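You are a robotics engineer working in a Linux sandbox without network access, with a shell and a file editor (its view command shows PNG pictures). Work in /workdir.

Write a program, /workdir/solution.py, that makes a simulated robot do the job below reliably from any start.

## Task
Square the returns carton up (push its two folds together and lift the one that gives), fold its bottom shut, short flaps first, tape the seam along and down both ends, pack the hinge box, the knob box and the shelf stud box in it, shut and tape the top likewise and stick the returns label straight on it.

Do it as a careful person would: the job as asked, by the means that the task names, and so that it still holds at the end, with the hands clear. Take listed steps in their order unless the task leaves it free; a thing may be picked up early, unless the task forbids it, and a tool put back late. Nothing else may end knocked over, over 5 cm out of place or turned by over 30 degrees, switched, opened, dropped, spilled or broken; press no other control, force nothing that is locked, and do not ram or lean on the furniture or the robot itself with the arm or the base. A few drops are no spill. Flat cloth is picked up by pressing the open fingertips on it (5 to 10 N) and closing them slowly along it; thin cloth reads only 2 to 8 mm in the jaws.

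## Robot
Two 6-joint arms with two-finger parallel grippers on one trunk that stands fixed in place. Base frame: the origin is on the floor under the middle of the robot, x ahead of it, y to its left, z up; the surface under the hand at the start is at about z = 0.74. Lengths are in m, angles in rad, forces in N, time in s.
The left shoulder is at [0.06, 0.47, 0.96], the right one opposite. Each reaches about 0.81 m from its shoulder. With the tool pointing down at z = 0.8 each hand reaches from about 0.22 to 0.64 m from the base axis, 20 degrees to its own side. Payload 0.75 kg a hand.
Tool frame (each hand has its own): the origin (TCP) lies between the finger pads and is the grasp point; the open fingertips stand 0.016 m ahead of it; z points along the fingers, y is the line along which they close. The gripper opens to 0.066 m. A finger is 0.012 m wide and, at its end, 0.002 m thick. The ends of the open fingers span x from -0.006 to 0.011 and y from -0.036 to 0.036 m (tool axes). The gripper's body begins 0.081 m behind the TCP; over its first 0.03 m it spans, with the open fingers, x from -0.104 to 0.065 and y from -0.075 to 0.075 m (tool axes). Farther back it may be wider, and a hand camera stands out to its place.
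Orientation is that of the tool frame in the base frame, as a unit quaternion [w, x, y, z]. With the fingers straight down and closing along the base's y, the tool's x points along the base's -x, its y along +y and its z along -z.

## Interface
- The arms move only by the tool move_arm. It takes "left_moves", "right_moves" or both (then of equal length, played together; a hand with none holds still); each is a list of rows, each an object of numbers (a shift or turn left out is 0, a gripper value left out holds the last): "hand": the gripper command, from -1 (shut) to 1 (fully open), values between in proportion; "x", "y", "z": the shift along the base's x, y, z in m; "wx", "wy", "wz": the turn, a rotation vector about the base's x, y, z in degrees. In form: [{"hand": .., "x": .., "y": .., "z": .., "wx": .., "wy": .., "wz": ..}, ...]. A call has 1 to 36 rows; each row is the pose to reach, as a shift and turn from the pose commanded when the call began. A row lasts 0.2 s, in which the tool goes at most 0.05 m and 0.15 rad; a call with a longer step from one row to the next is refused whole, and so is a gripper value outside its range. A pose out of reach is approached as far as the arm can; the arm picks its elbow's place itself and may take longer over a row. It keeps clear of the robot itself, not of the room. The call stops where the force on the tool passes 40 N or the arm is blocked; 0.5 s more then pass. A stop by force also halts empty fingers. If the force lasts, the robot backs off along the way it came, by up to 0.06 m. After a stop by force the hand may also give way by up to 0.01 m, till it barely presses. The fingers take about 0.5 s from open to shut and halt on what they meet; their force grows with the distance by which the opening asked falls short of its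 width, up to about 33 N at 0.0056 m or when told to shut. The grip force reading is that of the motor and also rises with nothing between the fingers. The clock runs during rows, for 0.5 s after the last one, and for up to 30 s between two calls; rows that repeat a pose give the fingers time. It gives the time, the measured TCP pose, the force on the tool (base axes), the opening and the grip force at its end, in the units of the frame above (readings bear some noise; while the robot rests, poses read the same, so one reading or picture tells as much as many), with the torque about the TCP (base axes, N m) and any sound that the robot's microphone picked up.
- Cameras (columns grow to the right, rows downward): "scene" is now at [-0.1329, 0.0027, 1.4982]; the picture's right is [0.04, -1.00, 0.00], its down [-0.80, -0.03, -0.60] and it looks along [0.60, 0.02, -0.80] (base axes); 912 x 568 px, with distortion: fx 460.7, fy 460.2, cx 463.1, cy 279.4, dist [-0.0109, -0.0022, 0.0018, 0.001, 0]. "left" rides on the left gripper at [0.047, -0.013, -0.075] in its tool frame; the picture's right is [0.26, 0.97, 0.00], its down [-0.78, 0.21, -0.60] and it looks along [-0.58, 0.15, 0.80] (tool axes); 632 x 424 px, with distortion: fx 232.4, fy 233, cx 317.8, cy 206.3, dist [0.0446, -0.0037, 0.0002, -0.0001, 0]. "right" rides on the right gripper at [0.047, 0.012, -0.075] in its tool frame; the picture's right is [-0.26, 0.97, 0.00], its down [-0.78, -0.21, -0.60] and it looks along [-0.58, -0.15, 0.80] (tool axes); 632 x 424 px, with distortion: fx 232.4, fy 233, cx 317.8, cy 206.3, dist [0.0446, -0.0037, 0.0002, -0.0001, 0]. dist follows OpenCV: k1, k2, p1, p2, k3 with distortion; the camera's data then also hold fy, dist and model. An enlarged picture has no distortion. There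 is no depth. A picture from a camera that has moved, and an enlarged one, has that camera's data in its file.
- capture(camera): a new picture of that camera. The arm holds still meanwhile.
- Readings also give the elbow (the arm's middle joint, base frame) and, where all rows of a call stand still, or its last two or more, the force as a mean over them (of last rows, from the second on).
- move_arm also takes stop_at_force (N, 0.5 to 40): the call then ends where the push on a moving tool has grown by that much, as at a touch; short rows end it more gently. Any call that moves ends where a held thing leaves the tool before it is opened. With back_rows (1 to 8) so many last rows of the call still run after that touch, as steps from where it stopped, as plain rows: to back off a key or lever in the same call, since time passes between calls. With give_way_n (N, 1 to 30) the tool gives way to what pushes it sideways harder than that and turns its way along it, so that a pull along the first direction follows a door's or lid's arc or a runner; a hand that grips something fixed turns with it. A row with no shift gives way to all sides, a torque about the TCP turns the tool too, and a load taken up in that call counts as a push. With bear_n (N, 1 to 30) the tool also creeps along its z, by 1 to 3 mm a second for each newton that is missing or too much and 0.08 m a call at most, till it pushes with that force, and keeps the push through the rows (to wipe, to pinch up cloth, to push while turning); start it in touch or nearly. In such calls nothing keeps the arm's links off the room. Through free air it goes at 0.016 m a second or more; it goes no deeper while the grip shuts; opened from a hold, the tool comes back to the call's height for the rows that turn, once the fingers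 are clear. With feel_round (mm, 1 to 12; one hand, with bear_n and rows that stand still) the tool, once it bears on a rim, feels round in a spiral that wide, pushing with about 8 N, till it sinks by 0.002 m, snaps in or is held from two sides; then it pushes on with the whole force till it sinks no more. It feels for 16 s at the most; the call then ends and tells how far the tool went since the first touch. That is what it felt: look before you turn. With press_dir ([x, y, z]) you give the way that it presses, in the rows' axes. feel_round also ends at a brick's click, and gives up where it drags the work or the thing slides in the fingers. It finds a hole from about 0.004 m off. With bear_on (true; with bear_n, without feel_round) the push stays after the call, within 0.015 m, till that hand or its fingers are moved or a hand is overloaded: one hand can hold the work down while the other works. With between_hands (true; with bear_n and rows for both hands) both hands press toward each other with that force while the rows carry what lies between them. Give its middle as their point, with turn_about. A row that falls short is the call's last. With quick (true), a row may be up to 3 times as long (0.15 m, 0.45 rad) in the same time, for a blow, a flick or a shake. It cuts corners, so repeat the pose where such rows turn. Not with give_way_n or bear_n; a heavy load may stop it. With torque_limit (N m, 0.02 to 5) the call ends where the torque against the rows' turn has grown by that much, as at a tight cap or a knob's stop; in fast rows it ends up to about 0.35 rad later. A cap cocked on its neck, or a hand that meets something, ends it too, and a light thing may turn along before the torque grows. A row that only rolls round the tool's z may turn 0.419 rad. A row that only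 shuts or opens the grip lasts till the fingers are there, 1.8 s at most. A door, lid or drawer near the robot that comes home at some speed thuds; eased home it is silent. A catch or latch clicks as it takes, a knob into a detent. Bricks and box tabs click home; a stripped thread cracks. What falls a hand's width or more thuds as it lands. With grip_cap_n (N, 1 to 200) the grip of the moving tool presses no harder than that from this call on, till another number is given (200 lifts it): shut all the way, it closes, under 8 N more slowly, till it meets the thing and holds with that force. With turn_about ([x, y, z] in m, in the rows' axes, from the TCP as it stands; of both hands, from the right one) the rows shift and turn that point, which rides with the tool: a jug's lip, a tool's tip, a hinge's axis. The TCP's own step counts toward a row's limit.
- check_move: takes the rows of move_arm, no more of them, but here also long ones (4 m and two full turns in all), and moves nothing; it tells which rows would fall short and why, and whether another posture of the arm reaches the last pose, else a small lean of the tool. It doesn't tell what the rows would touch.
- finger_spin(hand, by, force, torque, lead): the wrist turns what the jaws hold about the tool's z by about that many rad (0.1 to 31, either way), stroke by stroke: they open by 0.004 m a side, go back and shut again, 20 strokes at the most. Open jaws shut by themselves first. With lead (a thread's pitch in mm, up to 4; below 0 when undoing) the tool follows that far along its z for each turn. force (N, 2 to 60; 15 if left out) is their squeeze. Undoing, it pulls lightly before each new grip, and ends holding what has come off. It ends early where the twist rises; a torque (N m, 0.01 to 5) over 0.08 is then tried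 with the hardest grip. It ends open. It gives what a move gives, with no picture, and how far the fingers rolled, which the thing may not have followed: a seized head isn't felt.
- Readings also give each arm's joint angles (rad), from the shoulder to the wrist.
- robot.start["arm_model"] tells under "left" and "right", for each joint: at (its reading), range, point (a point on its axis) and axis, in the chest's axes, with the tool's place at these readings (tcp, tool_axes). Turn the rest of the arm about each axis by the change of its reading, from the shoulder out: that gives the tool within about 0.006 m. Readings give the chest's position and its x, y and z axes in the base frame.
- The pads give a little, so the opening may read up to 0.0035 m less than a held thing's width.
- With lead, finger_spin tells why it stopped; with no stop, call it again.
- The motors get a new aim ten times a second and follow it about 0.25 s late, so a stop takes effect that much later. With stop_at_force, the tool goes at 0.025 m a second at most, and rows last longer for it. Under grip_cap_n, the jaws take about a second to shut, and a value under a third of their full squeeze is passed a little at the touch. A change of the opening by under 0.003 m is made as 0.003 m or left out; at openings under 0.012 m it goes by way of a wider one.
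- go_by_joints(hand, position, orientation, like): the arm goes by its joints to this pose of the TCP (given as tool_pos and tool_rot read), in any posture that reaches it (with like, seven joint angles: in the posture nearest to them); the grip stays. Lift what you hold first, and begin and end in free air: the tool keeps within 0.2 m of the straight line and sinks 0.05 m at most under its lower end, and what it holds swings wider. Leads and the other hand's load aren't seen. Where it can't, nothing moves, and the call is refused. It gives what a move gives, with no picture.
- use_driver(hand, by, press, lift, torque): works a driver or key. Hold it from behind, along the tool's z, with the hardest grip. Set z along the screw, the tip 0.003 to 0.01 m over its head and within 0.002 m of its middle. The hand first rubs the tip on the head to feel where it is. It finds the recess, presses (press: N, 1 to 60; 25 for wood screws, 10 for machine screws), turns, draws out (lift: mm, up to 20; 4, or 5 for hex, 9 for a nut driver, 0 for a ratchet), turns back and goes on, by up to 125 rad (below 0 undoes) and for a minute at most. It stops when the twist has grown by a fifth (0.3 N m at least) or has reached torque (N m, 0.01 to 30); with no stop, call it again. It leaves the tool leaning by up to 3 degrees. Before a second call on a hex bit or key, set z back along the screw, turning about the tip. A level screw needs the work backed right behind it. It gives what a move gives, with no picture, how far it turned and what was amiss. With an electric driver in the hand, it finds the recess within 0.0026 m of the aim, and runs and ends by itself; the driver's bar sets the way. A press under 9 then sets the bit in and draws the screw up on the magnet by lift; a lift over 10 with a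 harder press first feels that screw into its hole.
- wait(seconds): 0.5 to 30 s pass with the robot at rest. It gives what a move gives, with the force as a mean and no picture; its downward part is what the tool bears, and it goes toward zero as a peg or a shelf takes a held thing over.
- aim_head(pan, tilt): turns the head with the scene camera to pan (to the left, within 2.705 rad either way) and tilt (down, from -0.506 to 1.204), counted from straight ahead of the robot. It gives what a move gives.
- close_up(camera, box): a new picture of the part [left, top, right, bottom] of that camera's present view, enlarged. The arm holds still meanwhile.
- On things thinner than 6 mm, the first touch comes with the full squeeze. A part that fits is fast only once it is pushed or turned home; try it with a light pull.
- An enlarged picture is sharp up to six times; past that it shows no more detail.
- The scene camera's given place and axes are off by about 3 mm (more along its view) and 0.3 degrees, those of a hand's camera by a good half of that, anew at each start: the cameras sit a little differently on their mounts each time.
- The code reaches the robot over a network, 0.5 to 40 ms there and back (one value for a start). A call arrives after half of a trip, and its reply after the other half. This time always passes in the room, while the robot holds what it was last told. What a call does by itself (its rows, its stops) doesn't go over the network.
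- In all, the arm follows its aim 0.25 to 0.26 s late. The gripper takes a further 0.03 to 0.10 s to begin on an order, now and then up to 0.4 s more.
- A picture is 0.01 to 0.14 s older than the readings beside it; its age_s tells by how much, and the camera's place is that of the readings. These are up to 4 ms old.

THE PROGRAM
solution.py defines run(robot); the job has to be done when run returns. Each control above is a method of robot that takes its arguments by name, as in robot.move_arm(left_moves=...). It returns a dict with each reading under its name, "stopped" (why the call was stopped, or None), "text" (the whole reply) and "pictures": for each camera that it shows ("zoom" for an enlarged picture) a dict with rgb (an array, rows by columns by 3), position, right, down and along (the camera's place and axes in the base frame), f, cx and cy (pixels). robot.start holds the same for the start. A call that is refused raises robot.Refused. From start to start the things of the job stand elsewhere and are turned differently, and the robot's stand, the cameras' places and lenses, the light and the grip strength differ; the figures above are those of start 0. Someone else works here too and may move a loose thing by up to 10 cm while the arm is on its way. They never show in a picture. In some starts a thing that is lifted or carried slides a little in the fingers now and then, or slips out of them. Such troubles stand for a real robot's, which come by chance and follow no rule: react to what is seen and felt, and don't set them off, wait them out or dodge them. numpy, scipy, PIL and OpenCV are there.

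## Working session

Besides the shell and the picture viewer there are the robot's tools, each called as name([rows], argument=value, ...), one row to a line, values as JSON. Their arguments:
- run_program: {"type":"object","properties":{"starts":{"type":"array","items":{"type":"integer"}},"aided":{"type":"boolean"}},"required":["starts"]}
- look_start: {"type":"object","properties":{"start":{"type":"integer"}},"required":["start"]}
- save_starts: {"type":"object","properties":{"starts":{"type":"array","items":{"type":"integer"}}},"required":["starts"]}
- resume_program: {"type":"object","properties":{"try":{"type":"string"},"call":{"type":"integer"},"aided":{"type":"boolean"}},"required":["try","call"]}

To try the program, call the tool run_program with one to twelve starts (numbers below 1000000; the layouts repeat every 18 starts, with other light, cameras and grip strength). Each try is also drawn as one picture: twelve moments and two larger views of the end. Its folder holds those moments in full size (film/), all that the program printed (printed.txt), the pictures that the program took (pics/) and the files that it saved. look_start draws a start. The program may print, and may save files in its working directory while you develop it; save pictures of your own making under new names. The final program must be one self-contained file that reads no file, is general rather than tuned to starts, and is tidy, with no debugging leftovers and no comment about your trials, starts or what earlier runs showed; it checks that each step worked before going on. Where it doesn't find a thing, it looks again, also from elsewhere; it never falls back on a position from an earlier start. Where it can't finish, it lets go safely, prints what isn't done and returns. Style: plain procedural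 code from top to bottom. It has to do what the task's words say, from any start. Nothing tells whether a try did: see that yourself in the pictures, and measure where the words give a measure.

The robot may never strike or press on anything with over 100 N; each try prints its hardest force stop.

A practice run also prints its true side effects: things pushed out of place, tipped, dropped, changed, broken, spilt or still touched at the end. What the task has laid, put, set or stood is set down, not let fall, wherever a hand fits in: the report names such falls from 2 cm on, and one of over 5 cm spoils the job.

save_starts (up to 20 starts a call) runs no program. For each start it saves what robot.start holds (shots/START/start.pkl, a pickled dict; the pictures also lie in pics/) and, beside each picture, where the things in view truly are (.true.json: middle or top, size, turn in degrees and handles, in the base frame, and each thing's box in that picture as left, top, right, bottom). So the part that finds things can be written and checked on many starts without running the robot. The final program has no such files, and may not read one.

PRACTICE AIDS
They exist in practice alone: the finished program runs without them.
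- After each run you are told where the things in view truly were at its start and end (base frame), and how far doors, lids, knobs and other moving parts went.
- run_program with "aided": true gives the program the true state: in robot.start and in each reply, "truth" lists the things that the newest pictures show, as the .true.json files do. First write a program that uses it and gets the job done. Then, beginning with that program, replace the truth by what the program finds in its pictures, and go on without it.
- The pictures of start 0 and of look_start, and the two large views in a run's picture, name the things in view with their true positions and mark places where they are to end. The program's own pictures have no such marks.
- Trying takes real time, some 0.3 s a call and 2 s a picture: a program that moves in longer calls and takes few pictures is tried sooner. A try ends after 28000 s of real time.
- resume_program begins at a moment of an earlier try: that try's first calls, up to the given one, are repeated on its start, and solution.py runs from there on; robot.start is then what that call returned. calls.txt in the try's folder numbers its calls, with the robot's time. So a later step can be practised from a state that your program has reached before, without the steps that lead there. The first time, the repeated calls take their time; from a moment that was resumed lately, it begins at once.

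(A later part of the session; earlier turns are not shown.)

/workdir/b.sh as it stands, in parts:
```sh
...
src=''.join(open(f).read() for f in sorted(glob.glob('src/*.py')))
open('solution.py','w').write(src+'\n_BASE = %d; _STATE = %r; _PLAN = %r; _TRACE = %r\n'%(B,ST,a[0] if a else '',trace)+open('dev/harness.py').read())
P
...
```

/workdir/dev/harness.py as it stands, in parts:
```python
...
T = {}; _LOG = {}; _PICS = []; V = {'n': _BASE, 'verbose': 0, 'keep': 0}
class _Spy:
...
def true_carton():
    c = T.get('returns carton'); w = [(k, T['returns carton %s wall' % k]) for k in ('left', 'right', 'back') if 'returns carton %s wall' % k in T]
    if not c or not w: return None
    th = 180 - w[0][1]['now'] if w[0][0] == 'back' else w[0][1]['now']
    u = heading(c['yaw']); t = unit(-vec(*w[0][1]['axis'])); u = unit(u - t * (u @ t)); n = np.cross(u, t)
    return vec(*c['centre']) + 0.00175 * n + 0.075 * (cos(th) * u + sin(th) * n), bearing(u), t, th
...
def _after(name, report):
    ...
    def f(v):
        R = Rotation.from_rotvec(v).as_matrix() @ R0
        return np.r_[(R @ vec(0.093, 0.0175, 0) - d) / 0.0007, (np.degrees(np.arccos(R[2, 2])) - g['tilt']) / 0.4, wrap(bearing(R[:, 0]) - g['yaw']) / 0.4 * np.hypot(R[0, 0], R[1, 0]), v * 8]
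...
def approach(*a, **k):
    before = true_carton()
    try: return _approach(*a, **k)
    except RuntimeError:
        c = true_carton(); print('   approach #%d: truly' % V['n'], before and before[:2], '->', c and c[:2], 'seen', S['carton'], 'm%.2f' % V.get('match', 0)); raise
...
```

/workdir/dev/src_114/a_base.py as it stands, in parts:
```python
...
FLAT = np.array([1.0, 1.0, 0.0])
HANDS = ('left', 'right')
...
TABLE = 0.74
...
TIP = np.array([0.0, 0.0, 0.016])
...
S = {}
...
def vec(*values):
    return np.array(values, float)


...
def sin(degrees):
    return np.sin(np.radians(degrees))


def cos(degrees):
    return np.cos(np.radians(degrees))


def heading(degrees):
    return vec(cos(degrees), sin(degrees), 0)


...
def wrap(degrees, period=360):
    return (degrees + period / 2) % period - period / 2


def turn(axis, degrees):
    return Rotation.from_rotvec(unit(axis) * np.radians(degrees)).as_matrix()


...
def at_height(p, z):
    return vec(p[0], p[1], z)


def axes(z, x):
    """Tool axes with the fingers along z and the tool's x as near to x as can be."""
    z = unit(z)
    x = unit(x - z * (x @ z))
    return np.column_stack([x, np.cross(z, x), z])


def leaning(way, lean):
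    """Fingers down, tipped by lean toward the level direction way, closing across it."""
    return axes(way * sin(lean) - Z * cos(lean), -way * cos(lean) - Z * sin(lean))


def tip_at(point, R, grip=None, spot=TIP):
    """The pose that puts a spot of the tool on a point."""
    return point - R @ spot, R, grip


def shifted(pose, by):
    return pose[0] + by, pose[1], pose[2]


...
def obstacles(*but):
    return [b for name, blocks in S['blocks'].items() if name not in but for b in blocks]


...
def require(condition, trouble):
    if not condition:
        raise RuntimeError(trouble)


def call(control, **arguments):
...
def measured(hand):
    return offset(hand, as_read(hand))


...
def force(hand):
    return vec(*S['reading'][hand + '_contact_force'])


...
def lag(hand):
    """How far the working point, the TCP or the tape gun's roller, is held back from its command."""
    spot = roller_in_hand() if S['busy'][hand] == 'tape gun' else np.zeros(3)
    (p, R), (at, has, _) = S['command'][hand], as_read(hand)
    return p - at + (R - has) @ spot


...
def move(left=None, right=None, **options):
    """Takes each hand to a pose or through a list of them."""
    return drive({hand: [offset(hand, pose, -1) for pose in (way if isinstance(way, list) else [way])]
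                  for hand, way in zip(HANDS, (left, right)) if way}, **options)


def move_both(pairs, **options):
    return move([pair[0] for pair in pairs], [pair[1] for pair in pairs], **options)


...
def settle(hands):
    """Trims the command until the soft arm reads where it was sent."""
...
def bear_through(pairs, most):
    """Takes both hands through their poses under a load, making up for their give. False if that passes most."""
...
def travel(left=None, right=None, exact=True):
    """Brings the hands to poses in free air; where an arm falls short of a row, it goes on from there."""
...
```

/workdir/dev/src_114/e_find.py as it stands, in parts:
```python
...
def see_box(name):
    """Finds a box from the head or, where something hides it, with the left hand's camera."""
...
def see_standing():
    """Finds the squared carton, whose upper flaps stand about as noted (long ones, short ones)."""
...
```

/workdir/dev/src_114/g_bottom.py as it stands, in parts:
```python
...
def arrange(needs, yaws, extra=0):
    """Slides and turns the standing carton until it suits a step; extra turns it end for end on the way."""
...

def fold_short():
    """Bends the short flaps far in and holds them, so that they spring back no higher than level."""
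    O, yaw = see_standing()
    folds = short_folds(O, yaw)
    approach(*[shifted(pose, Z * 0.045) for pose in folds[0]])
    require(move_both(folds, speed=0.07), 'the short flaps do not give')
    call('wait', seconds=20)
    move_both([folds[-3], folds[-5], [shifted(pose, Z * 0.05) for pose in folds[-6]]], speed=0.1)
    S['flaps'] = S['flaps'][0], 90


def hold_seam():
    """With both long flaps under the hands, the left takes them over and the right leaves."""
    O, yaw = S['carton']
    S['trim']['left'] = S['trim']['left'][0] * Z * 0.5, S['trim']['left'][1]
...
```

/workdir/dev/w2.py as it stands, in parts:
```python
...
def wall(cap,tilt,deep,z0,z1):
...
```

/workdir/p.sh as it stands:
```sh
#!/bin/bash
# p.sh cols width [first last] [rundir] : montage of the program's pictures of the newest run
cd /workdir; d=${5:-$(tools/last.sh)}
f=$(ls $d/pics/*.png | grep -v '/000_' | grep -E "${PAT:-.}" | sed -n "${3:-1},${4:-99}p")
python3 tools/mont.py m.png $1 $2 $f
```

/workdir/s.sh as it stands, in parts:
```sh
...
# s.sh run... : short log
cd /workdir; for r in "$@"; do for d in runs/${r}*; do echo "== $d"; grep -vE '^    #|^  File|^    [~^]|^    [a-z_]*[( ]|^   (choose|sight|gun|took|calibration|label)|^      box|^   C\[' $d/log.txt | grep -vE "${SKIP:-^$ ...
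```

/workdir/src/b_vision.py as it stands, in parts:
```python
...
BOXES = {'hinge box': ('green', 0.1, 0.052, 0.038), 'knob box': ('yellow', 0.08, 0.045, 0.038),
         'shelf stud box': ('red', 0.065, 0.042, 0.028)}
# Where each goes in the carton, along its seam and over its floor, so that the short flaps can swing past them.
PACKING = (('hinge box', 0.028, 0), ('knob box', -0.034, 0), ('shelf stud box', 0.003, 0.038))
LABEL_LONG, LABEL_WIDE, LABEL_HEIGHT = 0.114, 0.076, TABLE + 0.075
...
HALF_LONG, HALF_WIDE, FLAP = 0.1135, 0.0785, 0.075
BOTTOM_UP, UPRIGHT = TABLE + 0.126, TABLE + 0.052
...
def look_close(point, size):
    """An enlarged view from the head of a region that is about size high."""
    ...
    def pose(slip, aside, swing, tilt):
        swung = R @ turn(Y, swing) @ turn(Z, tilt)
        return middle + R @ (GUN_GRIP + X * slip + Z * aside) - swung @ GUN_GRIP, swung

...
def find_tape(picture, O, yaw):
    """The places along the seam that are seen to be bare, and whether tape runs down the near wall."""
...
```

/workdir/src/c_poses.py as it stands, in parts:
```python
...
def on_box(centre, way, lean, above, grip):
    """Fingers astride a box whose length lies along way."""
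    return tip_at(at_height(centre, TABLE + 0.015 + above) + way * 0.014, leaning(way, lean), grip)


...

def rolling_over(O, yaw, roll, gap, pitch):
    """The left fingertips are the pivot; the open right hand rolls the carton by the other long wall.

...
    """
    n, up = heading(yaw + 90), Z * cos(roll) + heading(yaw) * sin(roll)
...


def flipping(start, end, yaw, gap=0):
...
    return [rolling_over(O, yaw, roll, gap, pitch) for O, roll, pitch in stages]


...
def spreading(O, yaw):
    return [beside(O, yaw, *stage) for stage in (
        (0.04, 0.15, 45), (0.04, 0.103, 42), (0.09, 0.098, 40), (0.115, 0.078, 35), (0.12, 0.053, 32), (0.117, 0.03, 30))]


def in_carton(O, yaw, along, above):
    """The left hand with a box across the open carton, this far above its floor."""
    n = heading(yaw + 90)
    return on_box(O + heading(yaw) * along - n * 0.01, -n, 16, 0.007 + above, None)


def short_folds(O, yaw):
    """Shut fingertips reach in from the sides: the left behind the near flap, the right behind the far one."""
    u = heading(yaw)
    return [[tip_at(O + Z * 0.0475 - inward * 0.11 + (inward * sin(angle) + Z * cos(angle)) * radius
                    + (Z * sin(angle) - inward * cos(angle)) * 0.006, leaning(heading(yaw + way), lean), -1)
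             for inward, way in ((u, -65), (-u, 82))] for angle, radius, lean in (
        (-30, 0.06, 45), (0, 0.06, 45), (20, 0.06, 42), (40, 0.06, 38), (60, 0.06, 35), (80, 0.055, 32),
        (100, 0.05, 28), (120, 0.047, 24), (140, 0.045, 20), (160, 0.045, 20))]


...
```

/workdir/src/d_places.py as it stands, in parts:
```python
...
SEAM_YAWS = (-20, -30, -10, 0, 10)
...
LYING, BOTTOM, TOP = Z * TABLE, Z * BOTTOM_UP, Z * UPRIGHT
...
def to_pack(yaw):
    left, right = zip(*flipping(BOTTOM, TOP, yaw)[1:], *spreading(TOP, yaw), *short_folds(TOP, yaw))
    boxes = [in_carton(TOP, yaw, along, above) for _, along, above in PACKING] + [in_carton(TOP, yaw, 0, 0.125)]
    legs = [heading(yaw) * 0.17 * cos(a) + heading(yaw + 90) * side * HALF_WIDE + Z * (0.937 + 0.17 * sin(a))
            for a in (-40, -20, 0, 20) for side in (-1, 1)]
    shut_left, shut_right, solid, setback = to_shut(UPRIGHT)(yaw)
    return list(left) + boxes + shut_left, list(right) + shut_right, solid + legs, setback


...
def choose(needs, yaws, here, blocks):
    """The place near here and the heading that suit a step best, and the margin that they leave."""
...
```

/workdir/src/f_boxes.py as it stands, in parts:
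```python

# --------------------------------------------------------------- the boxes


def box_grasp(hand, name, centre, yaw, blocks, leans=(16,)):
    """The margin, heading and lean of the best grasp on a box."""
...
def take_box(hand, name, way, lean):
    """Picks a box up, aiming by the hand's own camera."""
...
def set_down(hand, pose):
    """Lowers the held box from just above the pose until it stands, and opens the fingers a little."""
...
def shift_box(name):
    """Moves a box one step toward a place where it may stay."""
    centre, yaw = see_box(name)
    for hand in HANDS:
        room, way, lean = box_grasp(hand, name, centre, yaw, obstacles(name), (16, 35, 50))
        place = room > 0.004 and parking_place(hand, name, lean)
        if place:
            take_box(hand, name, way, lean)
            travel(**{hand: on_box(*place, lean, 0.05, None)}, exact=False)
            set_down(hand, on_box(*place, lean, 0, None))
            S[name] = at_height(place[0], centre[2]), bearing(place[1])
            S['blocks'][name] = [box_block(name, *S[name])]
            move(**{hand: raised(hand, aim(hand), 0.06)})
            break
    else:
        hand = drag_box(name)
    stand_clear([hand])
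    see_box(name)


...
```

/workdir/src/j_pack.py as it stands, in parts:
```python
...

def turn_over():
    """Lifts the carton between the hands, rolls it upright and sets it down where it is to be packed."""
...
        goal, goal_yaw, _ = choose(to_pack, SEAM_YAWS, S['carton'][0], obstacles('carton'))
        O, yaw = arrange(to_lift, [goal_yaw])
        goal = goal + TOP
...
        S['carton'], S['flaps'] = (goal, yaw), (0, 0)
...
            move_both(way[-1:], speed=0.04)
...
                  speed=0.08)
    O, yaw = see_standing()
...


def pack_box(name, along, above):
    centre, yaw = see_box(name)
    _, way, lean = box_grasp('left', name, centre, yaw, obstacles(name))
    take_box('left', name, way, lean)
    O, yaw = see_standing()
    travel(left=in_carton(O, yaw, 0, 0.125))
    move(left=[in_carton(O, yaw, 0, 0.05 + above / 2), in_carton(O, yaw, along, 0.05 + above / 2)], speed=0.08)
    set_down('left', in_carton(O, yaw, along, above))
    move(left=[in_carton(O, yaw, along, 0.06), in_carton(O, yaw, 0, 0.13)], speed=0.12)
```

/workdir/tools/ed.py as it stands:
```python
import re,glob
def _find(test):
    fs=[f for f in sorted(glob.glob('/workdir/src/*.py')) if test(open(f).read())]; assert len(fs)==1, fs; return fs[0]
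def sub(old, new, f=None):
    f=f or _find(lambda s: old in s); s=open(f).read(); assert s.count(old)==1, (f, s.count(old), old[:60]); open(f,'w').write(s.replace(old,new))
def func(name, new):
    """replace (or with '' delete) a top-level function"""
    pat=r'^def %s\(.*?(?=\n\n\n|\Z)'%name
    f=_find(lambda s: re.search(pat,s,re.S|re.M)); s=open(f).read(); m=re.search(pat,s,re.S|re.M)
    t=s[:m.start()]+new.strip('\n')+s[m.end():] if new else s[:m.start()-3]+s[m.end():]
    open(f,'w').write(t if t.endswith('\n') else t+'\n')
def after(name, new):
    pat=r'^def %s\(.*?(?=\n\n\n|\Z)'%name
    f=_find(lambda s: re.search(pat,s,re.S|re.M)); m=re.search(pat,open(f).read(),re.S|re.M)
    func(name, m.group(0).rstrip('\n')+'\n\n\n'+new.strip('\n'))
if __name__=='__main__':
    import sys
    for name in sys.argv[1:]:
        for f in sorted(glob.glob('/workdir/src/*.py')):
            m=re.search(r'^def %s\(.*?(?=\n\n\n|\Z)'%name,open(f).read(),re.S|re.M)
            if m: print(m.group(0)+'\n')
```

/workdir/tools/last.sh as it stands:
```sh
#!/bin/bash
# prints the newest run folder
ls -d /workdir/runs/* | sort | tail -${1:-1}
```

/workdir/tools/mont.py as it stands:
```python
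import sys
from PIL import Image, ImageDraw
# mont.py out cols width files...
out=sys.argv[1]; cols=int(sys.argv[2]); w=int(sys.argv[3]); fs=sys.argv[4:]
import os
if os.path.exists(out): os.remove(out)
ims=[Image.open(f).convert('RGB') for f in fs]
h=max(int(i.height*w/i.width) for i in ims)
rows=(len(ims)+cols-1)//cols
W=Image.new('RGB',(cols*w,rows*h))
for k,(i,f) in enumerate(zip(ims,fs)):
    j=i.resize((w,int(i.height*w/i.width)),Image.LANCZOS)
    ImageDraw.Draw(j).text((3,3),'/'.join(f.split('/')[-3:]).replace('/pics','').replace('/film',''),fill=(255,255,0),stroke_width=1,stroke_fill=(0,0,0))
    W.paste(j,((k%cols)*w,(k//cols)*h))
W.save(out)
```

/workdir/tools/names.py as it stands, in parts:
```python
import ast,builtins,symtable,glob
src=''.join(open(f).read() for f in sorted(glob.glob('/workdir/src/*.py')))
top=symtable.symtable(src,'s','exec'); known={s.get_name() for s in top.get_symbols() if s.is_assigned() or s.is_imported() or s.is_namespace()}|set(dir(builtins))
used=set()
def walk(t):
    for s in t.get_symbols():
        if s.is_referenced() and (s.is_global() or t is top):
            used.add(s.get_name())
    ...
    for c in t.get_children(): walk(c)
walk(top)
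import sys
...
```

```bash
cd /workdir && cut -c1-200 $(tools/last.sh)/log.txt
```

```text
(28, 0, -1) (15, 1, 1) 0.016: z0 tilt0.00 L-5 R-5 F15,-14 |z11 tilt0.15 L9 R-6 F9,-9 |z34 tilt0.20 L15 R-6 F10,-9 |
(28, 0, -1) (25, 1, 1) 0.016: z3 tilt0.04 L-9 R-10 F12,-11 |z6 tilt0.08 L6 R5 F9,-10 |z6 tilt0.07 L30 R30 F10,-10 |
(28, 0, -1) (25, 1, 1) 0.026: z1 tilt0.00 L-8 R-15 F18,-17 |z1 tilt0.01 L7 R2 F15,-15 |z2 tilt0.01 L31 R26 F15,-16 |
(28, 0, -1) (0, 0, 1) 0.016: z1 tilt0.00 L-6 R3 F14,-14 |z14 tilt0.11 L4 R3 F10,-9 |z39 tilt0.12 L5 R3 F11,-10 |
(28, 0, -1) (12, 0, 1) 0.016: z0 tilt0.00 L-5 R-0 F12,-13 |z10 tilt0.13 L10 R-1 F10,-10 |z34 tilt0.15 L11 R-2 F11,-10 |
(28, 0, -1) (18, 0, 1) 0.026: z4 tilt0.05 L-12 R-13 F18,-18 |z7 tilt0.08 L3 R4 F16,-16 |z7 tilt0.07 L27 R29 F15,-16 |
(0, 0, -1) (25, 0, 1) 0.016: z0 tilt0.00 L3 R-6 F14,-14 |z17 tilt-0.02 L2 R-1 F9,-10 |z42 tilt-0.01 L3 R-1 F8,-10 |
(12, 0, -1) (25, 0, 1) 0.016: z0 tilt0.00 L4 R-6 F14,-15 |z11 tilt-0.06 L4 R6 F11,-11 |z37 tilt-0.08 L3 R6 F9,-11 |
(28, 1, -1) (25, 0, 1) 0.016: z0 tilt0.00 L-8 R-6 F13,-12 |z0 tilt0.00 L11 R13 F9,-9 |z0 tilt0.00 L35 R38 F11,-10 |
(0, 0, 1) (25, 0, 1) 0.016: z0 tilt0.00 L7 R-6 F13,-14 |z17 tilt-0.03 L7 R-2 F10,-12 |z42 tilt-0.03 L6 R-2 F10,-12 |
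(28, 0, -1) (35, 1, 1) 0.016: z0 tilt0.00 L1 R-13 F13,-13 |z0 tilt0.00 L17 R5 F9,-9 |z0 tilt0.00 L43 R27 F12,-11 |
(28, 0, -1) (25, 1, -1) 0.016: z1 tilt0.02 L-8 R-12 F10,-10 |z1 tilt0.00 L8 R9 F6,-6 |z0 tilt0.00 L33 R34 F9,-8 |
```

```bash
cd /workdir
PYTHONPATH=tools python3 - <<'P'
from ed import *
func('rolling_over','''def rolling_over(O, yaw, roll, gap, pitch):
    """The left fingertips are the pivot; the open right hand rolls the carton by the other long wall.

    Only the very ends of the fingers grip on card, so the right hand has to stay nearly square to the wall.
    """
    n, up = heading(yaw + 90), Z * cos(roll) + heading(yaw) * sin(roll)
    R, middle = axes(n * cos(pitch) - up * sin(pitch), -up * cos(pitch) - n * sin(pitch)), O + up * 0.016
    return (tip_at(middle + n * (HALF_WIDE + gap) + Z * 0.004, leaning(heading(yaw * 0.5 - 80), 62), -1),
            tip_at(middle - n * (HALF_WIDE + gap), R, 1, vec(0.002, 0, 0.016)))
''')
func('flipping','''def flipping(start, end, yaw, gap=0):
    high = at_height(start, 0.945), at_height(end, 0.935)
    stages = ([(start, 180, -10)] + [(high[0] + (high[1] - high[0]) * k, 180 - 180 * k, 6 * k - 3) for k in np.linspace(0, 1, 13)]
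              + [(end + Z * 0.02, 0, 5), (end, 0, 7)])
    return [rolling_over(O, yaw, roll, gap, pitch) for O, roll, pitch in stages]
''')
func('turn_over','''def turn_over():
    """Lifts the carton between the hands, rolls it upright and sets it down where it is to be packed."""
    if S['carton'][0][2] == BOTTOM_UP:
        goal, goal_yaw, _ = choose(to_pack, SEAM_YAWS, S['carton'][0], obstacles('carton'))
        O, yaw = arrange(to_lift, [goal_yaw])
        goal = goal + TOP
        way = flipping(O, goal, yaw, -0.016)
        approach(*rolling_over(O, yaw, 180, 0.03, -10))
        require(move_both(way[:1], speed=0.04), 'the hands have caught on the carton')
        require(move_both(way[1:-2], speed=0.08, spin=29), 'the carton has caught on something')
        S['carton'], S['flaps'] = (goal, yaw), (0, 0)
        if move_both(way[-2:-1], speed=0.07):
            move_both(way[-1:], speed=0.04)
        move_both([rolling_over(goal + Z * up, yaw, 0, gap, pitch) for up, gap, pitch in ((0.002, 0.03, 10), (0.14, 0.05, 40))],
                  speed=0.08)
    O, yaw = see_standing()
    if len(find_tape(look_close(O + Z * 0.1, 0.26), at_height(O, BOTTOM_UP), yaw)[0]) < 4:
        S['carton'], S['flaps'] = (at_height(O, BOTTOM_UP), yaw), (90, 90)
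        raise RuntimeError('the carton has not turned over')
''')
sub("the boxe\n","the boxes\n")
P
head -8 src/f_boxes.py; cat dev/pl5.py | head -40; ls dev/*.py | wc -l; ls dev/pl*.py
```

```text
# --------------------------------------------------------------- the boxes


def box_grasp(hand, name, centre, yaw, blocks, leans=(16,)):
    """The margin, heading and lean of the best grasp on a box."""
    options = [(heading(yaw + back), lean) for lean in leans for back in (0, 180)]
exec(open('/workdir/dev/pl3.py').read().split("if __name__")[0])
for k in range(18):
    l=L[k]; scene(l); s='%2d %s %.0f '%(k,l['label'][0][:2],l['label'][1])
    for pitch,sw in ((25,0),(35,0),(25,-20),(25,20),(45,0)):
        way=[at_feeder(l['label'],a,z,pitch,sw) for a,z in ((-0.02,0.006),(0.016,-0.002),(-0.03,0.1))]
        s+=' %d/%d:%3.0f'%(pitch,sw,ease('left',way,obstacles('feeder'))[0]*1000)
    print(s)
84
dev/pl1.py
dev/pl2.py
dev/pl3.py
dev/pl4.py
dev/pl5.py
```

```bash
cd /workdir && for s in 1 5 6; do grep -n "turn_over" runs/114_start$s/log.txt | head -1; awk '/MARK.*turn_over/{p=1} p' runs/114_start$s/log.txt | grep -vE '^    #|^  File|^    [~^]|choose' | sed 's/  */ /g; s/ real=[0-9]*//; s/ t\[[^]]*\]//; s/\. / /g; s/\.\]/]/g; s/\[ /[/g; s/^ carton/ c/; s/bb=[0-9]* //; s/fb=[0-9]* //; s/lb=[0-9]* //; s/rb=[0-9]* //; s/th[89][0-9.]* //' | cut -c1-150 | head -48; done
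```

```text
308:MARK 772 turn_over t=946 real=1297 O[ 0.344 -0.056  0.793] y-174.0 t[-0. -0.  1.] th88.5 bb=90 fb=90 lb=90 rb=90 
MARK 772 turn_over t=946 O[0.344 -0.056 0.793] y-174.0 
 c #773 [0.345 -0.057] 5.9 [0 3 5 3] m0.97 err [1 -1] -0.1 
MARK 779 spread_flaps t=956 O[0.339 -0.055 0.793] y-174.0 bt=-56 ft=-65 
 hinge box #780 [0.263 0.247] -2 err [1 -0] 0.7
 took hinge box 178 16 #788 l[0.251 0.254 0.811] lag[5 -5 3] F[0 1 -4] o51 r[0.351 -0.217 0.933] lag[9 3 8] F[0 1 -2] o66
 box-tip [7 1 -8] 1
 c #789 [0.341 -0.055] 6.0 [-61 -52 -0 3] m0.95 err [2 0] -0.0 bt=-56 ft=-65 
MARK 805 pack_box t=987 O[0.34 -0.055 0.792] y-174.0 bt=-56 ft=-65 
 knob box #806 [0.297 0.379] 31 err [4 1] 2.2
 MOVED #807 knob box [-45 52 0] 4 hand 0.08
 MOVED #808 knob box [-14 17 0] 0 hand 0.10
Trying again, because the knob box is not under the hand
 knob box #828 [0.231 0.45 ] 33 err [-3 3] 0.2
 took knob box -147 16 #836 l[0.226 0.44 0.815] lag[2 1 -1] F[2 0 -4] o44 r[0.284 -0.624 1.032] lag[-3 -1 -2] F[3 -2 0] o66
 box-tip [8 -3 -9] 1
 c #837 [0.341 -0.053] 6.7 [-58 -50 -3 4] m0.92 err [1 2] 0.7 bt=-56 
MARK 855 pack_box t=1045 O[0.338 -0.056 0.792] y-174.0 bt=-56 ft=-65 
 MOVED #859 returns carton [16 13 0] 1 hand 0.55
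 MOVED #859 hinge box [13 13 0] 1 hand 0.63
 MOVED #859 knob box [16 12 0] 0 hand 0.61
 shelf stud box #866 [0.585 0.252] -58 err [4 -3] -0.3
 took shelf stud box -58 16 #879 l[0.582 0.248 0.802] lag[8 -6 22] F[0 -1 -4] o41 r[0.284 -0.624 1.032] lag[-2 -1 -2] F[2 -1 1] o66
 box-tip [13 -1 -4] 2
 c #880 [0.354 -0.042] 6.9 [-61 -50 -3 3] m0.93 err [1 1] -0.1 bt=-55 
Trying again, because the shelf stud box has landed on something
 shelf stud box #904 [0.585 0.251] -59 err [3 -2] -0.7
 took shelf stud box -59 16 #917 l[0.581 0.25 0.8 ] lag[7 -4 22] F[0 0 -3] o41 r[0.28 -0.625 1.033] lag[1 0 -3] F[2 -2 1] o66
 box-tip [9 -1 -5] 2
 c #918 [0.302 -0.071] 11.4 [-62 -48 1 3] m0.90 err [-0 3] -0.6 bt=-55 
MARK 929 pack_box t=1129 O[0.295 -0.089 0.792] y-175.0 bt=-55 ft=-65 lt=9 
 c #930 [0.289 -0.088] -50.4 [-52 -41 -2 -5] m0.83 err [-7 1] -55.4 bt=-55 ft=-65 lt=9 
 approach #934: truly (array([0.295, -0.089, 0.792]), np.float64(-175.0)) -> (array([0.295, -0.089, 0.792]), np.float64(-175.0)) seen (array([0.288, -
Trying again, because the carton has been moved
 c #941 [0.3 -0.089] 4.7 [-50 -46 -3 14] m0.88 
MARK 948 fold_short t=1183 O[0.299 -0.086 0.792] y-174.0 bt=-55 ft=-65 lt=82 rt=87 
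 c #949 [0.301 -0.088] 5.6 [-55 -53 88 89] m0.95 err [2 -2] -0.4 bt=-55 ft=-65 lt=82 rt=87 
 STOP #964 stopped in row 1 (left hand): the force on the tool passed its limit at 40 N (the readings are from after the stop); the commanded pose is 
Trying again, because the long flaps do not come down
 c #971 [0.297 -0.079] 4.9 [-4 62 102 90] m0.95 
 STOP #986 stopped in row 1 (left hand): the force on the tool passed its limit at 40 N (the readings are from after the stop); the commanded pose is 
Stopped, because the long flaps do not come down Not done: folding its top shut, taping its top, labelling it.
302:MARK 761 turn_over t=910 real=1199 O[0.432 0.028 0.792] y-19.0 t[-0. -0.  1.] th91.1 bb=90 fb=90 
MARK 761 turn_over t=910 O[0.432 0.028 0.792] y-19.0 
 c #762 [0.434 0.033] -18.5 [1 1 6 4] m0.98 err [2 5] 0.5 
MARK 769 spread_flaps t=921 O[0.427 0.029 0.792] y-19.0 bt=-64 ft=-56 
 hinge box #770 [0.442 0.315] 29 err [0 5] -0.1
 took hinge box 29 16 #780 l[0.431 0.322 0.807] lag[7 -8 6] F[0 0 -5] o51 r[0.382 -0.113 0.942] lag[2 -1 3] F[3 3 -2] o66
 box-tip [1 -7 -8] 1
 c #781 [0.427 0.031] -19.7 [-60 -53 3 4] m0.97 err [1 2] -0.7 bt=-64 ft=-56 
MARK 798 pack_box t=954 O[0.427 0.021 0.792] y-20.0 bt=-64 ft=-56 
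 knob box #799 [0.597 0.318] -0 err [-1 5] -0.2
 took knob box -0 16 #808 l[0.593 0.323 0.801] lag[11 -7 20] F[0 0 -3] o44 r[0.382 -0.113 0.942] lag[2 -1 3] F[3 3 -1] o66
 box-tip [4 -7 -7] 1
 c #809 [0.428 0.023] -20.5 [-60 -55 0 5] m0.95 err [2 2] -0.5 bt=-64 ft=-56 
MARK 822 pack_box t=984 O[0.427 0.022 0.792] y-20.0 bt=-64 ft=-56 
 shelf stud box #823 [0.342 0.379] 32 err [-2 5] 0.6
 took shelf stud box 32 16 #834 l[0.34 0.386 0.811] lag[7 -3 0] F[-1 0 -4] o41 r[0.382 -0.113 0.942] lag[2 -1 3] F[2 3 -2] o66
 box-tip [9 -7 -4] 2
 c #835 [0.428 0.024] -21.2 [-60 -53 -1 5] m0.96 err [1 2] -1.2 bt=-64 ft=-56 
MARK 853 pack_box t=1018 O[0.427 0.022 0.792] y-20.0 bt=-64 ft=-56 
 c #854 [0.428 0.025] -21.4 [-61 -57 -3 9] m0.92 err [2 2] -1.4 bt=-64 ft=-56 
 MOVED #859 hinge box [-19 15 0] 1 hand 0.10
 MOVED #859 knob box [-18 15 1] 2 hand 0.09
 MOVED #859 shelf stud box [-17 15 -1] -1 hand 0.10
 MOVED #861 hinge box [-35 -4 0] -1 hand 0.16
 MOVED #861 knob box [-34 -2 0] -1 hand 0.17
 MOVED #861 shelf stud box [-35 -3 0] -1 hand 0.14
MARK 861 fold_short t=1050 O[0.375 0.034 0.792] y-22.0 bt=-64 ft=-55 lt=76 rt=17 
 c #862 [0.378 0.035] -23.0 [-59 -59 84 88] m0.90 err [3 1] -1.0 bt=-64 ft=-55 lt=76 rt=17 
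 approach #866: truly (array([0.375, 0.034, 0.792]), np.float64(-22.0)) -> (array([0.358, 0.035, 0.792]), np.float64(-23.0)) seen (array([0.359, 0.035
Trying again, because the carton has been moved
 c #873 [0.36 0.035] -24.0 [-59 -53 86 87] m0.91 
 STOP #885 stopped in row 2 (left hand): the arm was blocked (hand on something outside); the commanded pose is now the measured one
Trying again, because the long flaps jam on the short ones
 c #892 [0.366 0.046] -22.6 [21 -13 79 79] m0.91 
MARK 898 spread_flaps t=1107 O[0.361 0.042 0.792] y-23.0 bt=-66 ft=-61 lt=76 rt=16 
 c #899 [0.362 0.044] -24.1 [-63 -57 80 82] m0.91 err [1 2] -1.1 bt=-66 ft=-61 lt=76 rt=16 
MARK 905 fold_short t=1138 O[0.314 0.059 0.792] y-27.0 bt=-66 ft=-61 lt=77 rt=17 
 c #906 [0.314 0.06 ] -28.2 [-61 -61 89 89] m0.90 err [0 0] -1.2 bt=-66 ft=-61 lt=77 rt=17 
 STOP #917 stopped in row 2 (right hand): the force on the tool passed its limit at 40 N (the readings are from after the stop); the commanded pose is
Stopped, because the long flaps jam on the short ones Not done: folding its top shut, taping its top, labelling it.
280:MARK 816 turn_over t=936 real=1215 O[0.433 0.023 0.792] y159.0 t[-0. -0.  1.] th90.6 bb=90 fb=90 rb=90 
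MARK 816 turn_over t=936 O[0.433 0.023 0.792] y159.0 
 c #817 [0.444 0.022] -20.8 [0 1 3 4] m0.97 err [11 -1] 0.2 
MARK 824 spread_flaps t=947 O[0.434 0.025 0.792] y160.0 bt=-58 ft=-63 
 hinge box #825 [0.458 0.282] -32 err [10 1] 0.7
 took hinge box -32 16 #835 l[0.455 0.277 0.804] lag[10 -7 18] F[0 1 -4] o51 r[0.386 -0.118 0.942] lag[2 -7 9] F[3 2 -1] o66
 box-tip [18 -4 -9] 1
 c #836 [0.441 0.023] -20.3 [-56 -56 4 3] m0.90 err [7 -2] -0.3 bt=-58 ft=-63 
MARK 851 pack_box t=977 O[0.435 0.023 0.792] y160.0 bt=-58 ft=-62 
 knob box #852 [0.301 0.303] 31 err [8 2] -0.6
 took knob box 31 16 #862 l[0.3 0.312 0.812] lag[6 -7 9] F[0 0 -4] o44 r[0.386 -0.118 0.942] lag[2 -7 9] F[3 2 -1] o66
 box-tip [14 2 -9] 1
 c #863 [0.442 0.02 ] -20.1 [-55 -53 -3 2] m0.88 err [7 -3] -0.1 bt=-58 ft=-62 
MARK 877 pack_box t=1009 O[0.438 0.022 0.792] y160.0 bt=-58 ft=-62 
 shelf stud box #890 [0.58 0.154] -2 err [2 -4] -1.5
 MOVED #891 returns carton [-14 -22 0] 0 hand 0.26
 MOVED #891 hinge box [-13 -22 0] -1 hand 0.20
 MOVED #891 knob box [-13 -22 0] 0 hand 0.21
Trying again, because the fingers have missed the shelf stud box
 shelf stud box #921 [0.581 0.154] -1 err [3 -4] -0.9
Trying again, because the fingers have missed the shelf stud box
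 shelf stud box #952 [0.58 0.154] -1 err [2 -4] -0.7
Stopped, because the fingers have missed the shelf stud box Not done: packing the boxes, folding its top shut, taping its top, labelling it.
```

```bash
cd /workdir && python3 - <<'P'
s=open('dev/harness.py').read()
s+='''
def tips(tag=''):
    c = true_carton(); O, yaw = S['carton']; yt = yaw + wrap(c[1] - yaw, 180); B = turn(Z, yt); s = ''
    for h in HANDS:
        p, R, _ = measured(h); s += ' %s%s g%s F%s' % (h[0], np.round((p + R @ TIP - c[0]) @ B * 1000).astype(int), np.round(lag(h) @ B * 1000).astype(int), np.round(force(h) @ B).astype(int))
    s = '%s C%s %.0f %s%s' % (tag, np.round((c[0] - O) @ B * 1000).astype(int)[:2], yt - yaw, ' '.join('%s=%.0f' % (k.split()[2][0], f['now']) for k, f in sorted(T.items()) if ('top flap' if O[2] == UPRIGHT else 'bottom flap') in k), s)
    print(' '.join(s.split()).replace('[ ', '['))
def inside():
    c = true_carton(); O, yaw = S['carton']; yt = yaw + wrap(c[1] - yaw, 180); B = turn(Z, yt)
    print('   inside', *['%s%s %.0f t%.0f' % (k[0], np.round((T[k]['centre'] - at_height(c[0], TABLE)) @ B * 1000).astype(int), wrap(T[k]['yaw'] - yt - 90, 180), T[k].get('tilt', 0)) for k in BOXES if k in T and np.linalg.norm(T[k]['centre'] - c[0]) < 0.13])
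_after('pack_box', lambda r, *a: inside())
'''
open('dev/harness.py','w').write(s)
P
./b.sh -r 114_start5 853 '
V["keep"]=1
O,yaw=see_standing(); inside(); folds=short_folds(O,yaw)
approach(*[shifted(pose, Z * 0.045) for pose in folds[0]]); tips("above")
for i,f in enumerate(folds):
    move_both([f],speed=0.07); tips(str(i))
    if i in (1,3,5,8): peek(0.36)
'
```

```text
built
```

resume_program(try="114_start5", call=853, aided=true)

```text
start 5: the program ran to its end; ended at 1033 s after 20 calls; force stops 0; side effects: rt carton left top is still touched; rt carton right top is still touched; picture: runs/125_start5/film.png
truly, at the start (base frame, m): hinge box middle [0.448, 0.242, 0.759], turned 179.0 degrees; returns carton inside top [0.463, -0.145, 0.818], turned -100.0 degrees; knob box middle [0.351, 0.072, 0.759], turned 33.0 degrees; shelf stud box middle [0.526, 0.04, 0.754], turned 158.0 degrees; returns label middle [0.585, 0.174, 0.815], turned -97.0 degrees; returns carton left bottom flap middle [0.429, -0.103, 0.748], turned to 0.0 degrees (shut 90.0, open 0.0); returns carton front bottom flap middle [0.419, -0.137, 0.742], turned to 0.0 degrees (shut 90.0, open 0.0); returns carton back bottom flap middle [0.394, -0.285, 0.751], turned to 0.0 degrees (shut 90.0, open 0.0); returns carton left wall middle [0.513, -0.118, 0.748], turned to 2.0 degrees (shut 90.0, open 0.0); returns carton right bottom flap middle [0.392, -0.32, 0.744], turned to -0.0 degrees (shut 90.0, open 0.0); returns carton back wall middle [0.482, -0.3, 0.751], turned to 178.0 degrees (shut 90.0, open 0.0); returns carton left top flap middle [0.596, -0.132, 0.748], turned to 0.0 degrees (shut 90.0, open 0.0); returns carton front top flap middle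 [0.594, -0.167, 0.742], turned to 0.0 degrees (shut 90.0, open 0.0); returns carton back top flap middle [0.569, -0.315, 0.751], turned to 0.0 degrees (shut 90.0, open 0.0)
truly, at the end (base frame, m): returns carton middle [0.441, 0.108, 0.792], turned -22.0 degrees; hinge box middle [0.435, 0.006, 0.766], turned -114.0 degrees; returns carton inside top [0.413, 0.036, 0.748], turned -22.0 degrees; knob box middle [0.377, 0.03, 0.765], turned -112.0 degrees; shelf stud box middle [0.411, 0.013, 0.797], turned -113.0 degrees; returns label middle [0.585, 0.174, 0.815], turned -97.0 degrees; returns carton left top flap middle [0.334, 0.067, 0.814], turned to 130.8 degrees (shut 90.0, open 0.0); returns carton right top flap middle [0.496, 0.004, 0.871], turned to 33.9 degrees (shut 90.0, open 0.0); returns carton right wall middle [0.515, -0.005, 0.792], turned to 91.0 degrees (shut 90.0, open 0.0); returns carton left wall middle [0.307, 0.078, 0.792], turned to 91.0 degrees (shut 90.0, open 0.0); returns carton left bottom flap middle [0.343, 0.063, 0.745], turned to 89.8 degrees (shut 90.0, open 0.0); returns carton back wall middle [0.382, -0.034, 0.792], turned to 89.0 degrees (shut 90.0, open 0.0); returns carton right bottom flap middle [0.48, 0.01, 0.745], turned to 89.8 degrees (shut 90.0, open 0.0); returns carton back bottom flap middle [0.396, 0.001, 0.742], turned to 90.1 degrees (shut 90.0, open 0.0); returns carton front bottom flap middle [0.427, 0.072, 0.742], turned to 90.1 degrees (shut 90.0, open 0.0); returns carton back top flap middle [0.369, -0.066, 0.86], turned to -63.7 degrees (shut 90.0, open 0.0)
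truly, parts that move: returns carton left bottom flap turns from 90 (shut) to 0 (open) degrees: 0 at the start, -11.5 to 151.7 on the way, 89.8 at the end; returns carton front bottom flap turns from 90 (shut) to 0 (open) degrees: 0 at the start, -0.2 to 90.4 on the way, 90.1 at the end; returns carton back bottom flap turns from 90 (shut) to 0 (open) degrees: 0 at the start, -9.7 to 90.4 on the way, 90.1 at the end; returns carton left wall turns from 90 (shut) to 0 (open) degrees: 2 at the start, 2 to 135 on the way, 91 at the end; returns carton right bottom flap turns from 90 (shut) to 0 (open) degrees: -0 at the start, -7 to 150.8 on the way, 89.8 at the end; returns carton back wall turns from 90 (shut) to 0 (open) degrees: 178 at the start, 45 to 178 on the way, 89 at the end; returns carton left top flap turns from 90 (shut) to 0 (open) degrees: 0 at the start, -2.1 to 130.8 on the way, 130.8 at the end; returns carton front top flap turns from 90 (shut) to 0 (open) degrees: 0 at the start, -101.7 to 3.6 on the way, -55.4 at the end
```

```bash
cd /workdir && cut -c1-200 $(tools/last.sh)/log.txt; PAT=zoom ./p.sh 2 700 3 6
```

```text
   carton #854 [0.428 0.024] -22.0 [-59. -59.  -3.  12.] m0.91 err [2. 1.] -2.0  th91.0 bb=90 bt=-64 fb=90 ft=-56 rb=90 
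   inside h[ 34 -20  26] -2 t8 k[-30 -19  25] 0 t8 s[  7 -22  58] 0 t4
above C[-1 -2] 2 b=-64 f=-56 l=-2 r=-1 l[-145 7 142] g[-2 -4 4] F[3 -1 0] r[150 -4 139] g[0 5 6] F[-1 -2 1]
0 C[-1 -2] 2 b=-64 f=-56 l=-2 r=-1 l[-145 5 105] g[-2 -2 -5] F[0 0 1] r[152 -2 102] g[-2 3 -2] F[0 0 1]
1 C[-7 -3] -0 b=-64 f=-56 l=1 r=6 l[-116 2 111] g[5 -2 1] F[-3 2 0] r[135 0 93] g[-8 8 17] F[5 6 -2]
2 C[-6 -4] -0 b=-64 f=-56 l=15 r=15 l[-101 -1 108] g[9 1 2] F[-7 2 2] r[122 -4 91] g[-17 12 18] F[7 5 -2]
3 C[-6 -5] -1 b=-64 f=-56 l=33 r=28 l[-83 -1 100] g[10 1 1] F[-8 1 2] r[104 -5 82] g[-19 15 18] F[4 -1 -3]
4 C[-6 -5] -1 b=-64 f=-56 l=53 r=37 l[-67 -2 86] g[10 2 1] F[-7 0 2] r[91 -5 79] g[-20 15 7] F[3 -3 0]
5 C[-6 -5] -1 b=-64 f=-56 l=67 r=37 l[-60 -2 74] g[7 2 -7] F[-4 0 4] r[93 -1 76] g[-26 12 -9] F[3 -6 6]
6 C[-10 -4] -2 b=-64 f=-56 l=87 r=36 l[-56 0 54] g[4 -2 -5] F[-2 0 3] r[102 2 65] g[-28 9 -16] F[4 -5 9]
7 C[-13 -3] -2 b=-64 f=-55 l=102 r=34 l[-56 0 40] g[1 -4 -6] F[-1 0 4] r[108 2 54] g[-25 8 -21] F[1 -9 14]
8 C[-14 3] -1 b=-64 l=116 r=33 l[-61 0 26] g[-4 -8 -5] F[-1 1 2] r[108 2 53] g[-14 1 -32] F[-4 -15 20]
9 C[-21 6] -0 b=-64 l=131 r=34 l[-65 -3 14] g[-5 -7 -2] F[4 -1 3] r[119 1 38] g[-6 -2 -27] F[-3 -8 19]
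```

View /workdir/m.png

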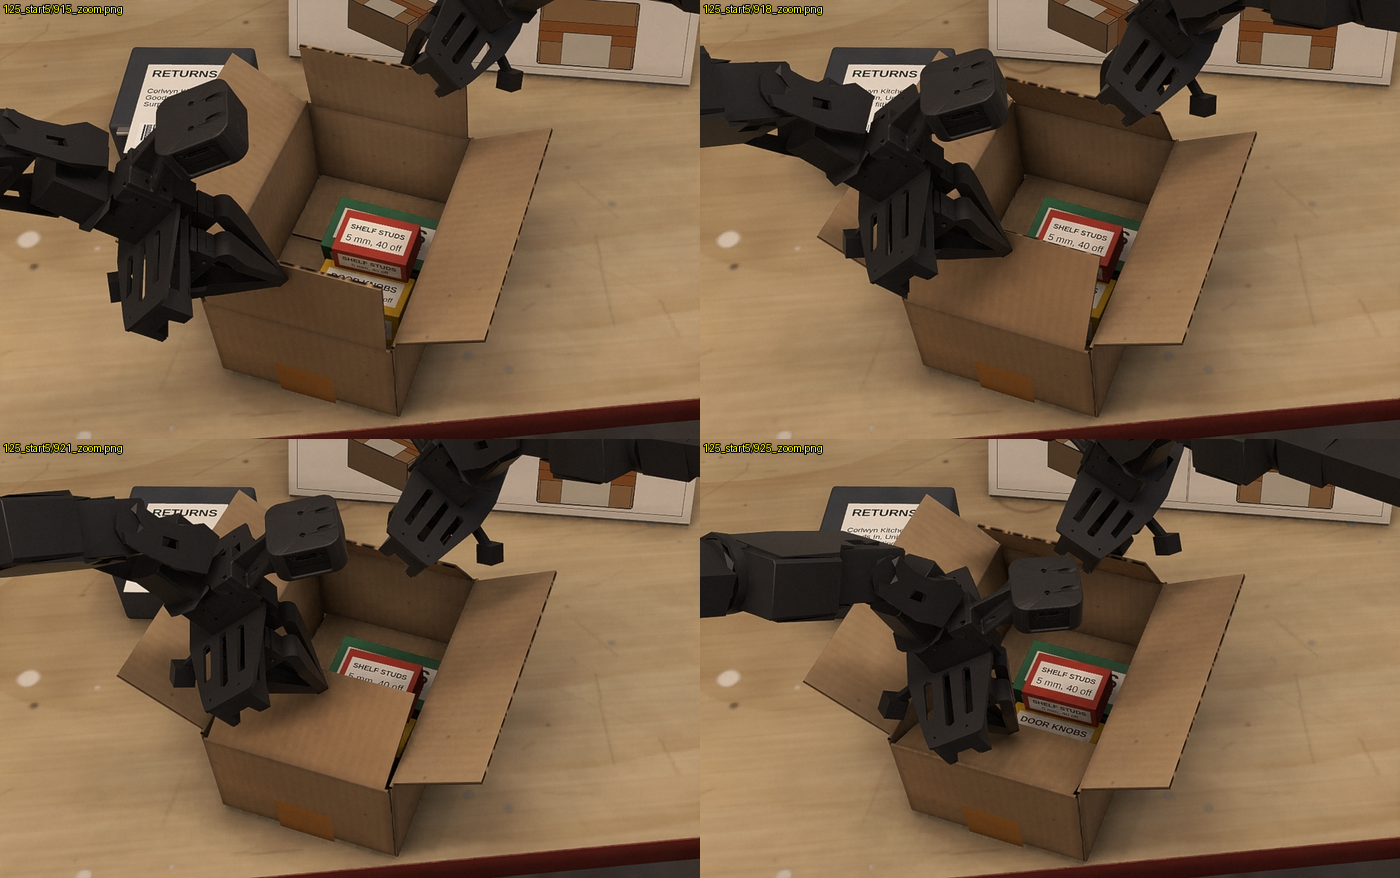

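```bash
cd /workdir && git status 2>/dev/null | head -3; python3 tools/ed.py turn_over | head -8
```

```text
def turn_over():
    """Lifts the carton between the hands, rolls it upright and sets it down where it is to be packed."""
    if S['carton'][0][2] == BOTTOM_UP:
        goal, goal_yaw, _ = choose(to_pack, SEAM_YAWS, S['carton'][0], obstacles('carton'))
        O, yaw = arrange(to_lift, [goal_yaw])
        goal = goal + TOP
        way = flipping(O, goal, yaw, -0.016)
        approach(*rolling_over(O, yaw, 180, 0.03, -10))
```

```bash
cd /workdir
PYTHONPATH=tools python3 - <<'P'
from ed import *
sub("""PACKING = (('hinge box', 0.028, 0), ('knob box', -0.034, 0), ('shelf stud box', 0.003, 0.038))""",
    """PACKING = (('shelf stud box', -0.052, 0.004), ('hinge box', 0.014, 0), ('knob box', 0.003, 0.036))""")
sub("+ way * 0.014, leaning(way, lean), grip)","+ way * 0.017, leaning(way, lean), grip)")
func('in_carton','''def in_carton(O, yaw, along, above, across=0):
    """The left hand with a box across the open carton, this far above its floor; near an end it leans off the flap."""
    n = heading(yaw + 90)
    middle = O + heading(yaw) * along + n * (across - 0.003)
    p, R, _ = on_box(middle, -n, 16, 0.007 + above, None)
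    lean = turn(n, 600 * (np.clip(along, -0.027, 0.027) - along))
    return at_height(middle, p[2]) + lean @ ((p - middle) * FLAT), lean @ R, None


def entering(O, yaw):
    """The left hand brings a box in over the spread long flap, between the standing short ones."""
    return [in_carton(O, yaw, 0, above, across) for above, across in ((0.175, 0.2), (0.17, 0.07), (0.125, 0))]
''')
sub("for _, along, above in PACKING] + [in_carton(TOP, yaw, 0, 0.125)]","for _, along, above in PACKING] + entering(TOP, yaw)[1:]")
func('pack_box','''def pack_box(name, along, above):
    if S['packed'].get(name):
        return
    centre, yaw = see_box(name)
    for _ in range(3):
        room, way, lean = box_grasp('left', name, *S[name], obstacles(name))
        if room > 0:
            break
        shift_box(name)
    take_box('left', name, way, lean)
    O, yaw = see_standing()
    way = entering(O, yaw)
    travel(left=way[0])
    require(move(left=way[1:] + [in_carton(O, yaw, along / 2, 0.085)], speed=0.12), 'the %s has slipped' % name)
    settle(['left'])
    move(left=in_carton(O, yaw, along, 0.045 + above / 2), speed=0.08)
    settle(['left'])
    set_down('left', in_carton(O, yaw, along, above))
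    move(left=[in_carton(O, yaw, along, 0.045 + above / 2), in_carton(O, yaw, along / 2, 0.085)] + way[::-1], speed=0.14)
'''.replace("    if S['packed'].get(name):\n        return\n","").replace("    centre, yaw = see_box(name)\n","    see_box(name)\n"))
func('short_folds','''def short_folds(O, yaw):
    """Shut fingertips reach in from the sides: the left behind the near flap, the right behind the far one."""
    u = heading(yaw)
    stages = [(angle, np.interp(angle, (50, 130), (0.058, 0.046)), np.interp(angle, (0, 140), (45, 20)))
              for angle in (-30, *range(0, 151, 10))]
    return [[tip_at(O + Z * 0.0475 - inward * 0.11 + (inward * sin(angle) + Z * cos(angle)) * radius
                    + (Z * sin(angle) - inward * cos(angle)) * 0.006, leaning(heading(yaw + way), lean), -1)
             for inward, way in ((u, -65), (-u, 82))] for angle, radius, lean in stages]
''')
sub("*spreading(TOP, yaw), *short_folds(TOP, yaw))","*spreading(TOP, yaw), *short_folds(TOP, yaw)[::2])")
func('fold_short','''def fold_short():
    """Bends the short flaps far in and holds them, so that they spring back no higher than level."""
    O, yaw = see_standing()
    folds = short_folds(O, yaw)
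    approach(*[shifted(pose, Z * 0.045) for pose in folds[0]])
    bear_through(folds, 0.05)
    down = all(measured(hand)[0][2] < pose[0][2] + 0.012 for hand, pose in zip(HANDS, folds[-1]))
    call('wait', seconds=20 if down else 0.5)
    for hand in HANDS:
        S['trim'][hand] = Z * 0.008, S['trim'][hand][1]
    move_both([folds[-3], folds[-6], [shifted(pose, Z * 0.06) for pose in folds[-9]]], speed=0.1)
    S['flaps'] = S['flaps'][0], 90 if down else 50
    require(down, 'a short flap has not gone down')
''')
P
cat dev/pl3.py dev/pl4.py
```

```text
import pickle,time,sys
exec(''.join(open('/workdir/src/'+f).read() for f in ('a_base.py','b_vision.py','c_poses.py','d_places.py'))+open('dev/why.py').read())
np.set_printoptions(precision=3,suppress=True,linewidth=190)
ROBOT=[block((-0.1, 0), 0, 0.57, 1.4, 0.83)] + [block(shoulder(hand), 0, 0.14, 0.14, 1.0) for hand in HANDS]
L=pickle.load(open('dev/layouts.pkl','rb'))
def scene(l):
    c,a=l['label']; B={'robot':ROBOT,'leaflet':l['leaflet'],'feeder':[block(c+heading(a)*0.026,a,0.12,0.118,0.815),block(c,a,0.114,0.076,0.815)]}
    o,R=lying_gun(*l['gun']); y=l['gun'][2]
    B['gun']=[block(o+R@ROLL,y,0.1,0.1,0.8),block(o+R@vec(-0.09,-0.0175,0),y,0.13,0.024,0.79),block(o+R@vec(0.11,-0.035,0),y,0.09,0.06,0.8)]
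    S['near edge']=l['near']; S['left edge']=l['left']; S['blocks']=B
if __name__=='__main__':
  for k in map(int,sys.argv[1:]) if sys.argv[1:] else range(18):
    l=L[k]; scene(l); here=vec(*l['flat'][:2],0); s='%2d'%k; t0=time.time()
    for n,needs,yaws in (('sq',to_square,(-90,-80,-100)),('st',to_stand,[-90]),('sh',to_fold_short,[-90]),('tO',to_turn(BOTTOM_UP,False),[0]),('B',to_shut(BOTTOM_UP),SEAM_YAWS),('tB',to_turn(BOTTOM_UP,True),[0]),('P',to_pack,SEAM_YAWS),('tU',to_turn(UPRIGHT,True),[0]),('T',to_tape(UPRIGHT),SEAM_YAWS),('L',to_label,SEAM_YAWS)):
        here,yaw,m=choose(needs,yaws,here,obstacles()); s+=' %s %2.0f,%3.0f,%d:%2.0f'%(n,here[0]*100,here[1]*100,yaw,m*1000)
    print(s,'%.1fs'%(time.time()-t0))
exec(open('/workdir/dev/pl3.py').read().split("if __name__")[0])
for k in range(18):
    l=L[k]; scene(l); s='%2d %s'%(k,np.round(l['gun'],2))
    for sw in (-60,-45,-30,-15,0):
        way=rolling_up(l['gun'],sw); 
        s+=' %d:%3.0f'%(sw,ease('right',way+[shifted(way[0],Z*0.07)],obstacles('gun'),load=gun_load())[0]*1000)
    print(s)
```

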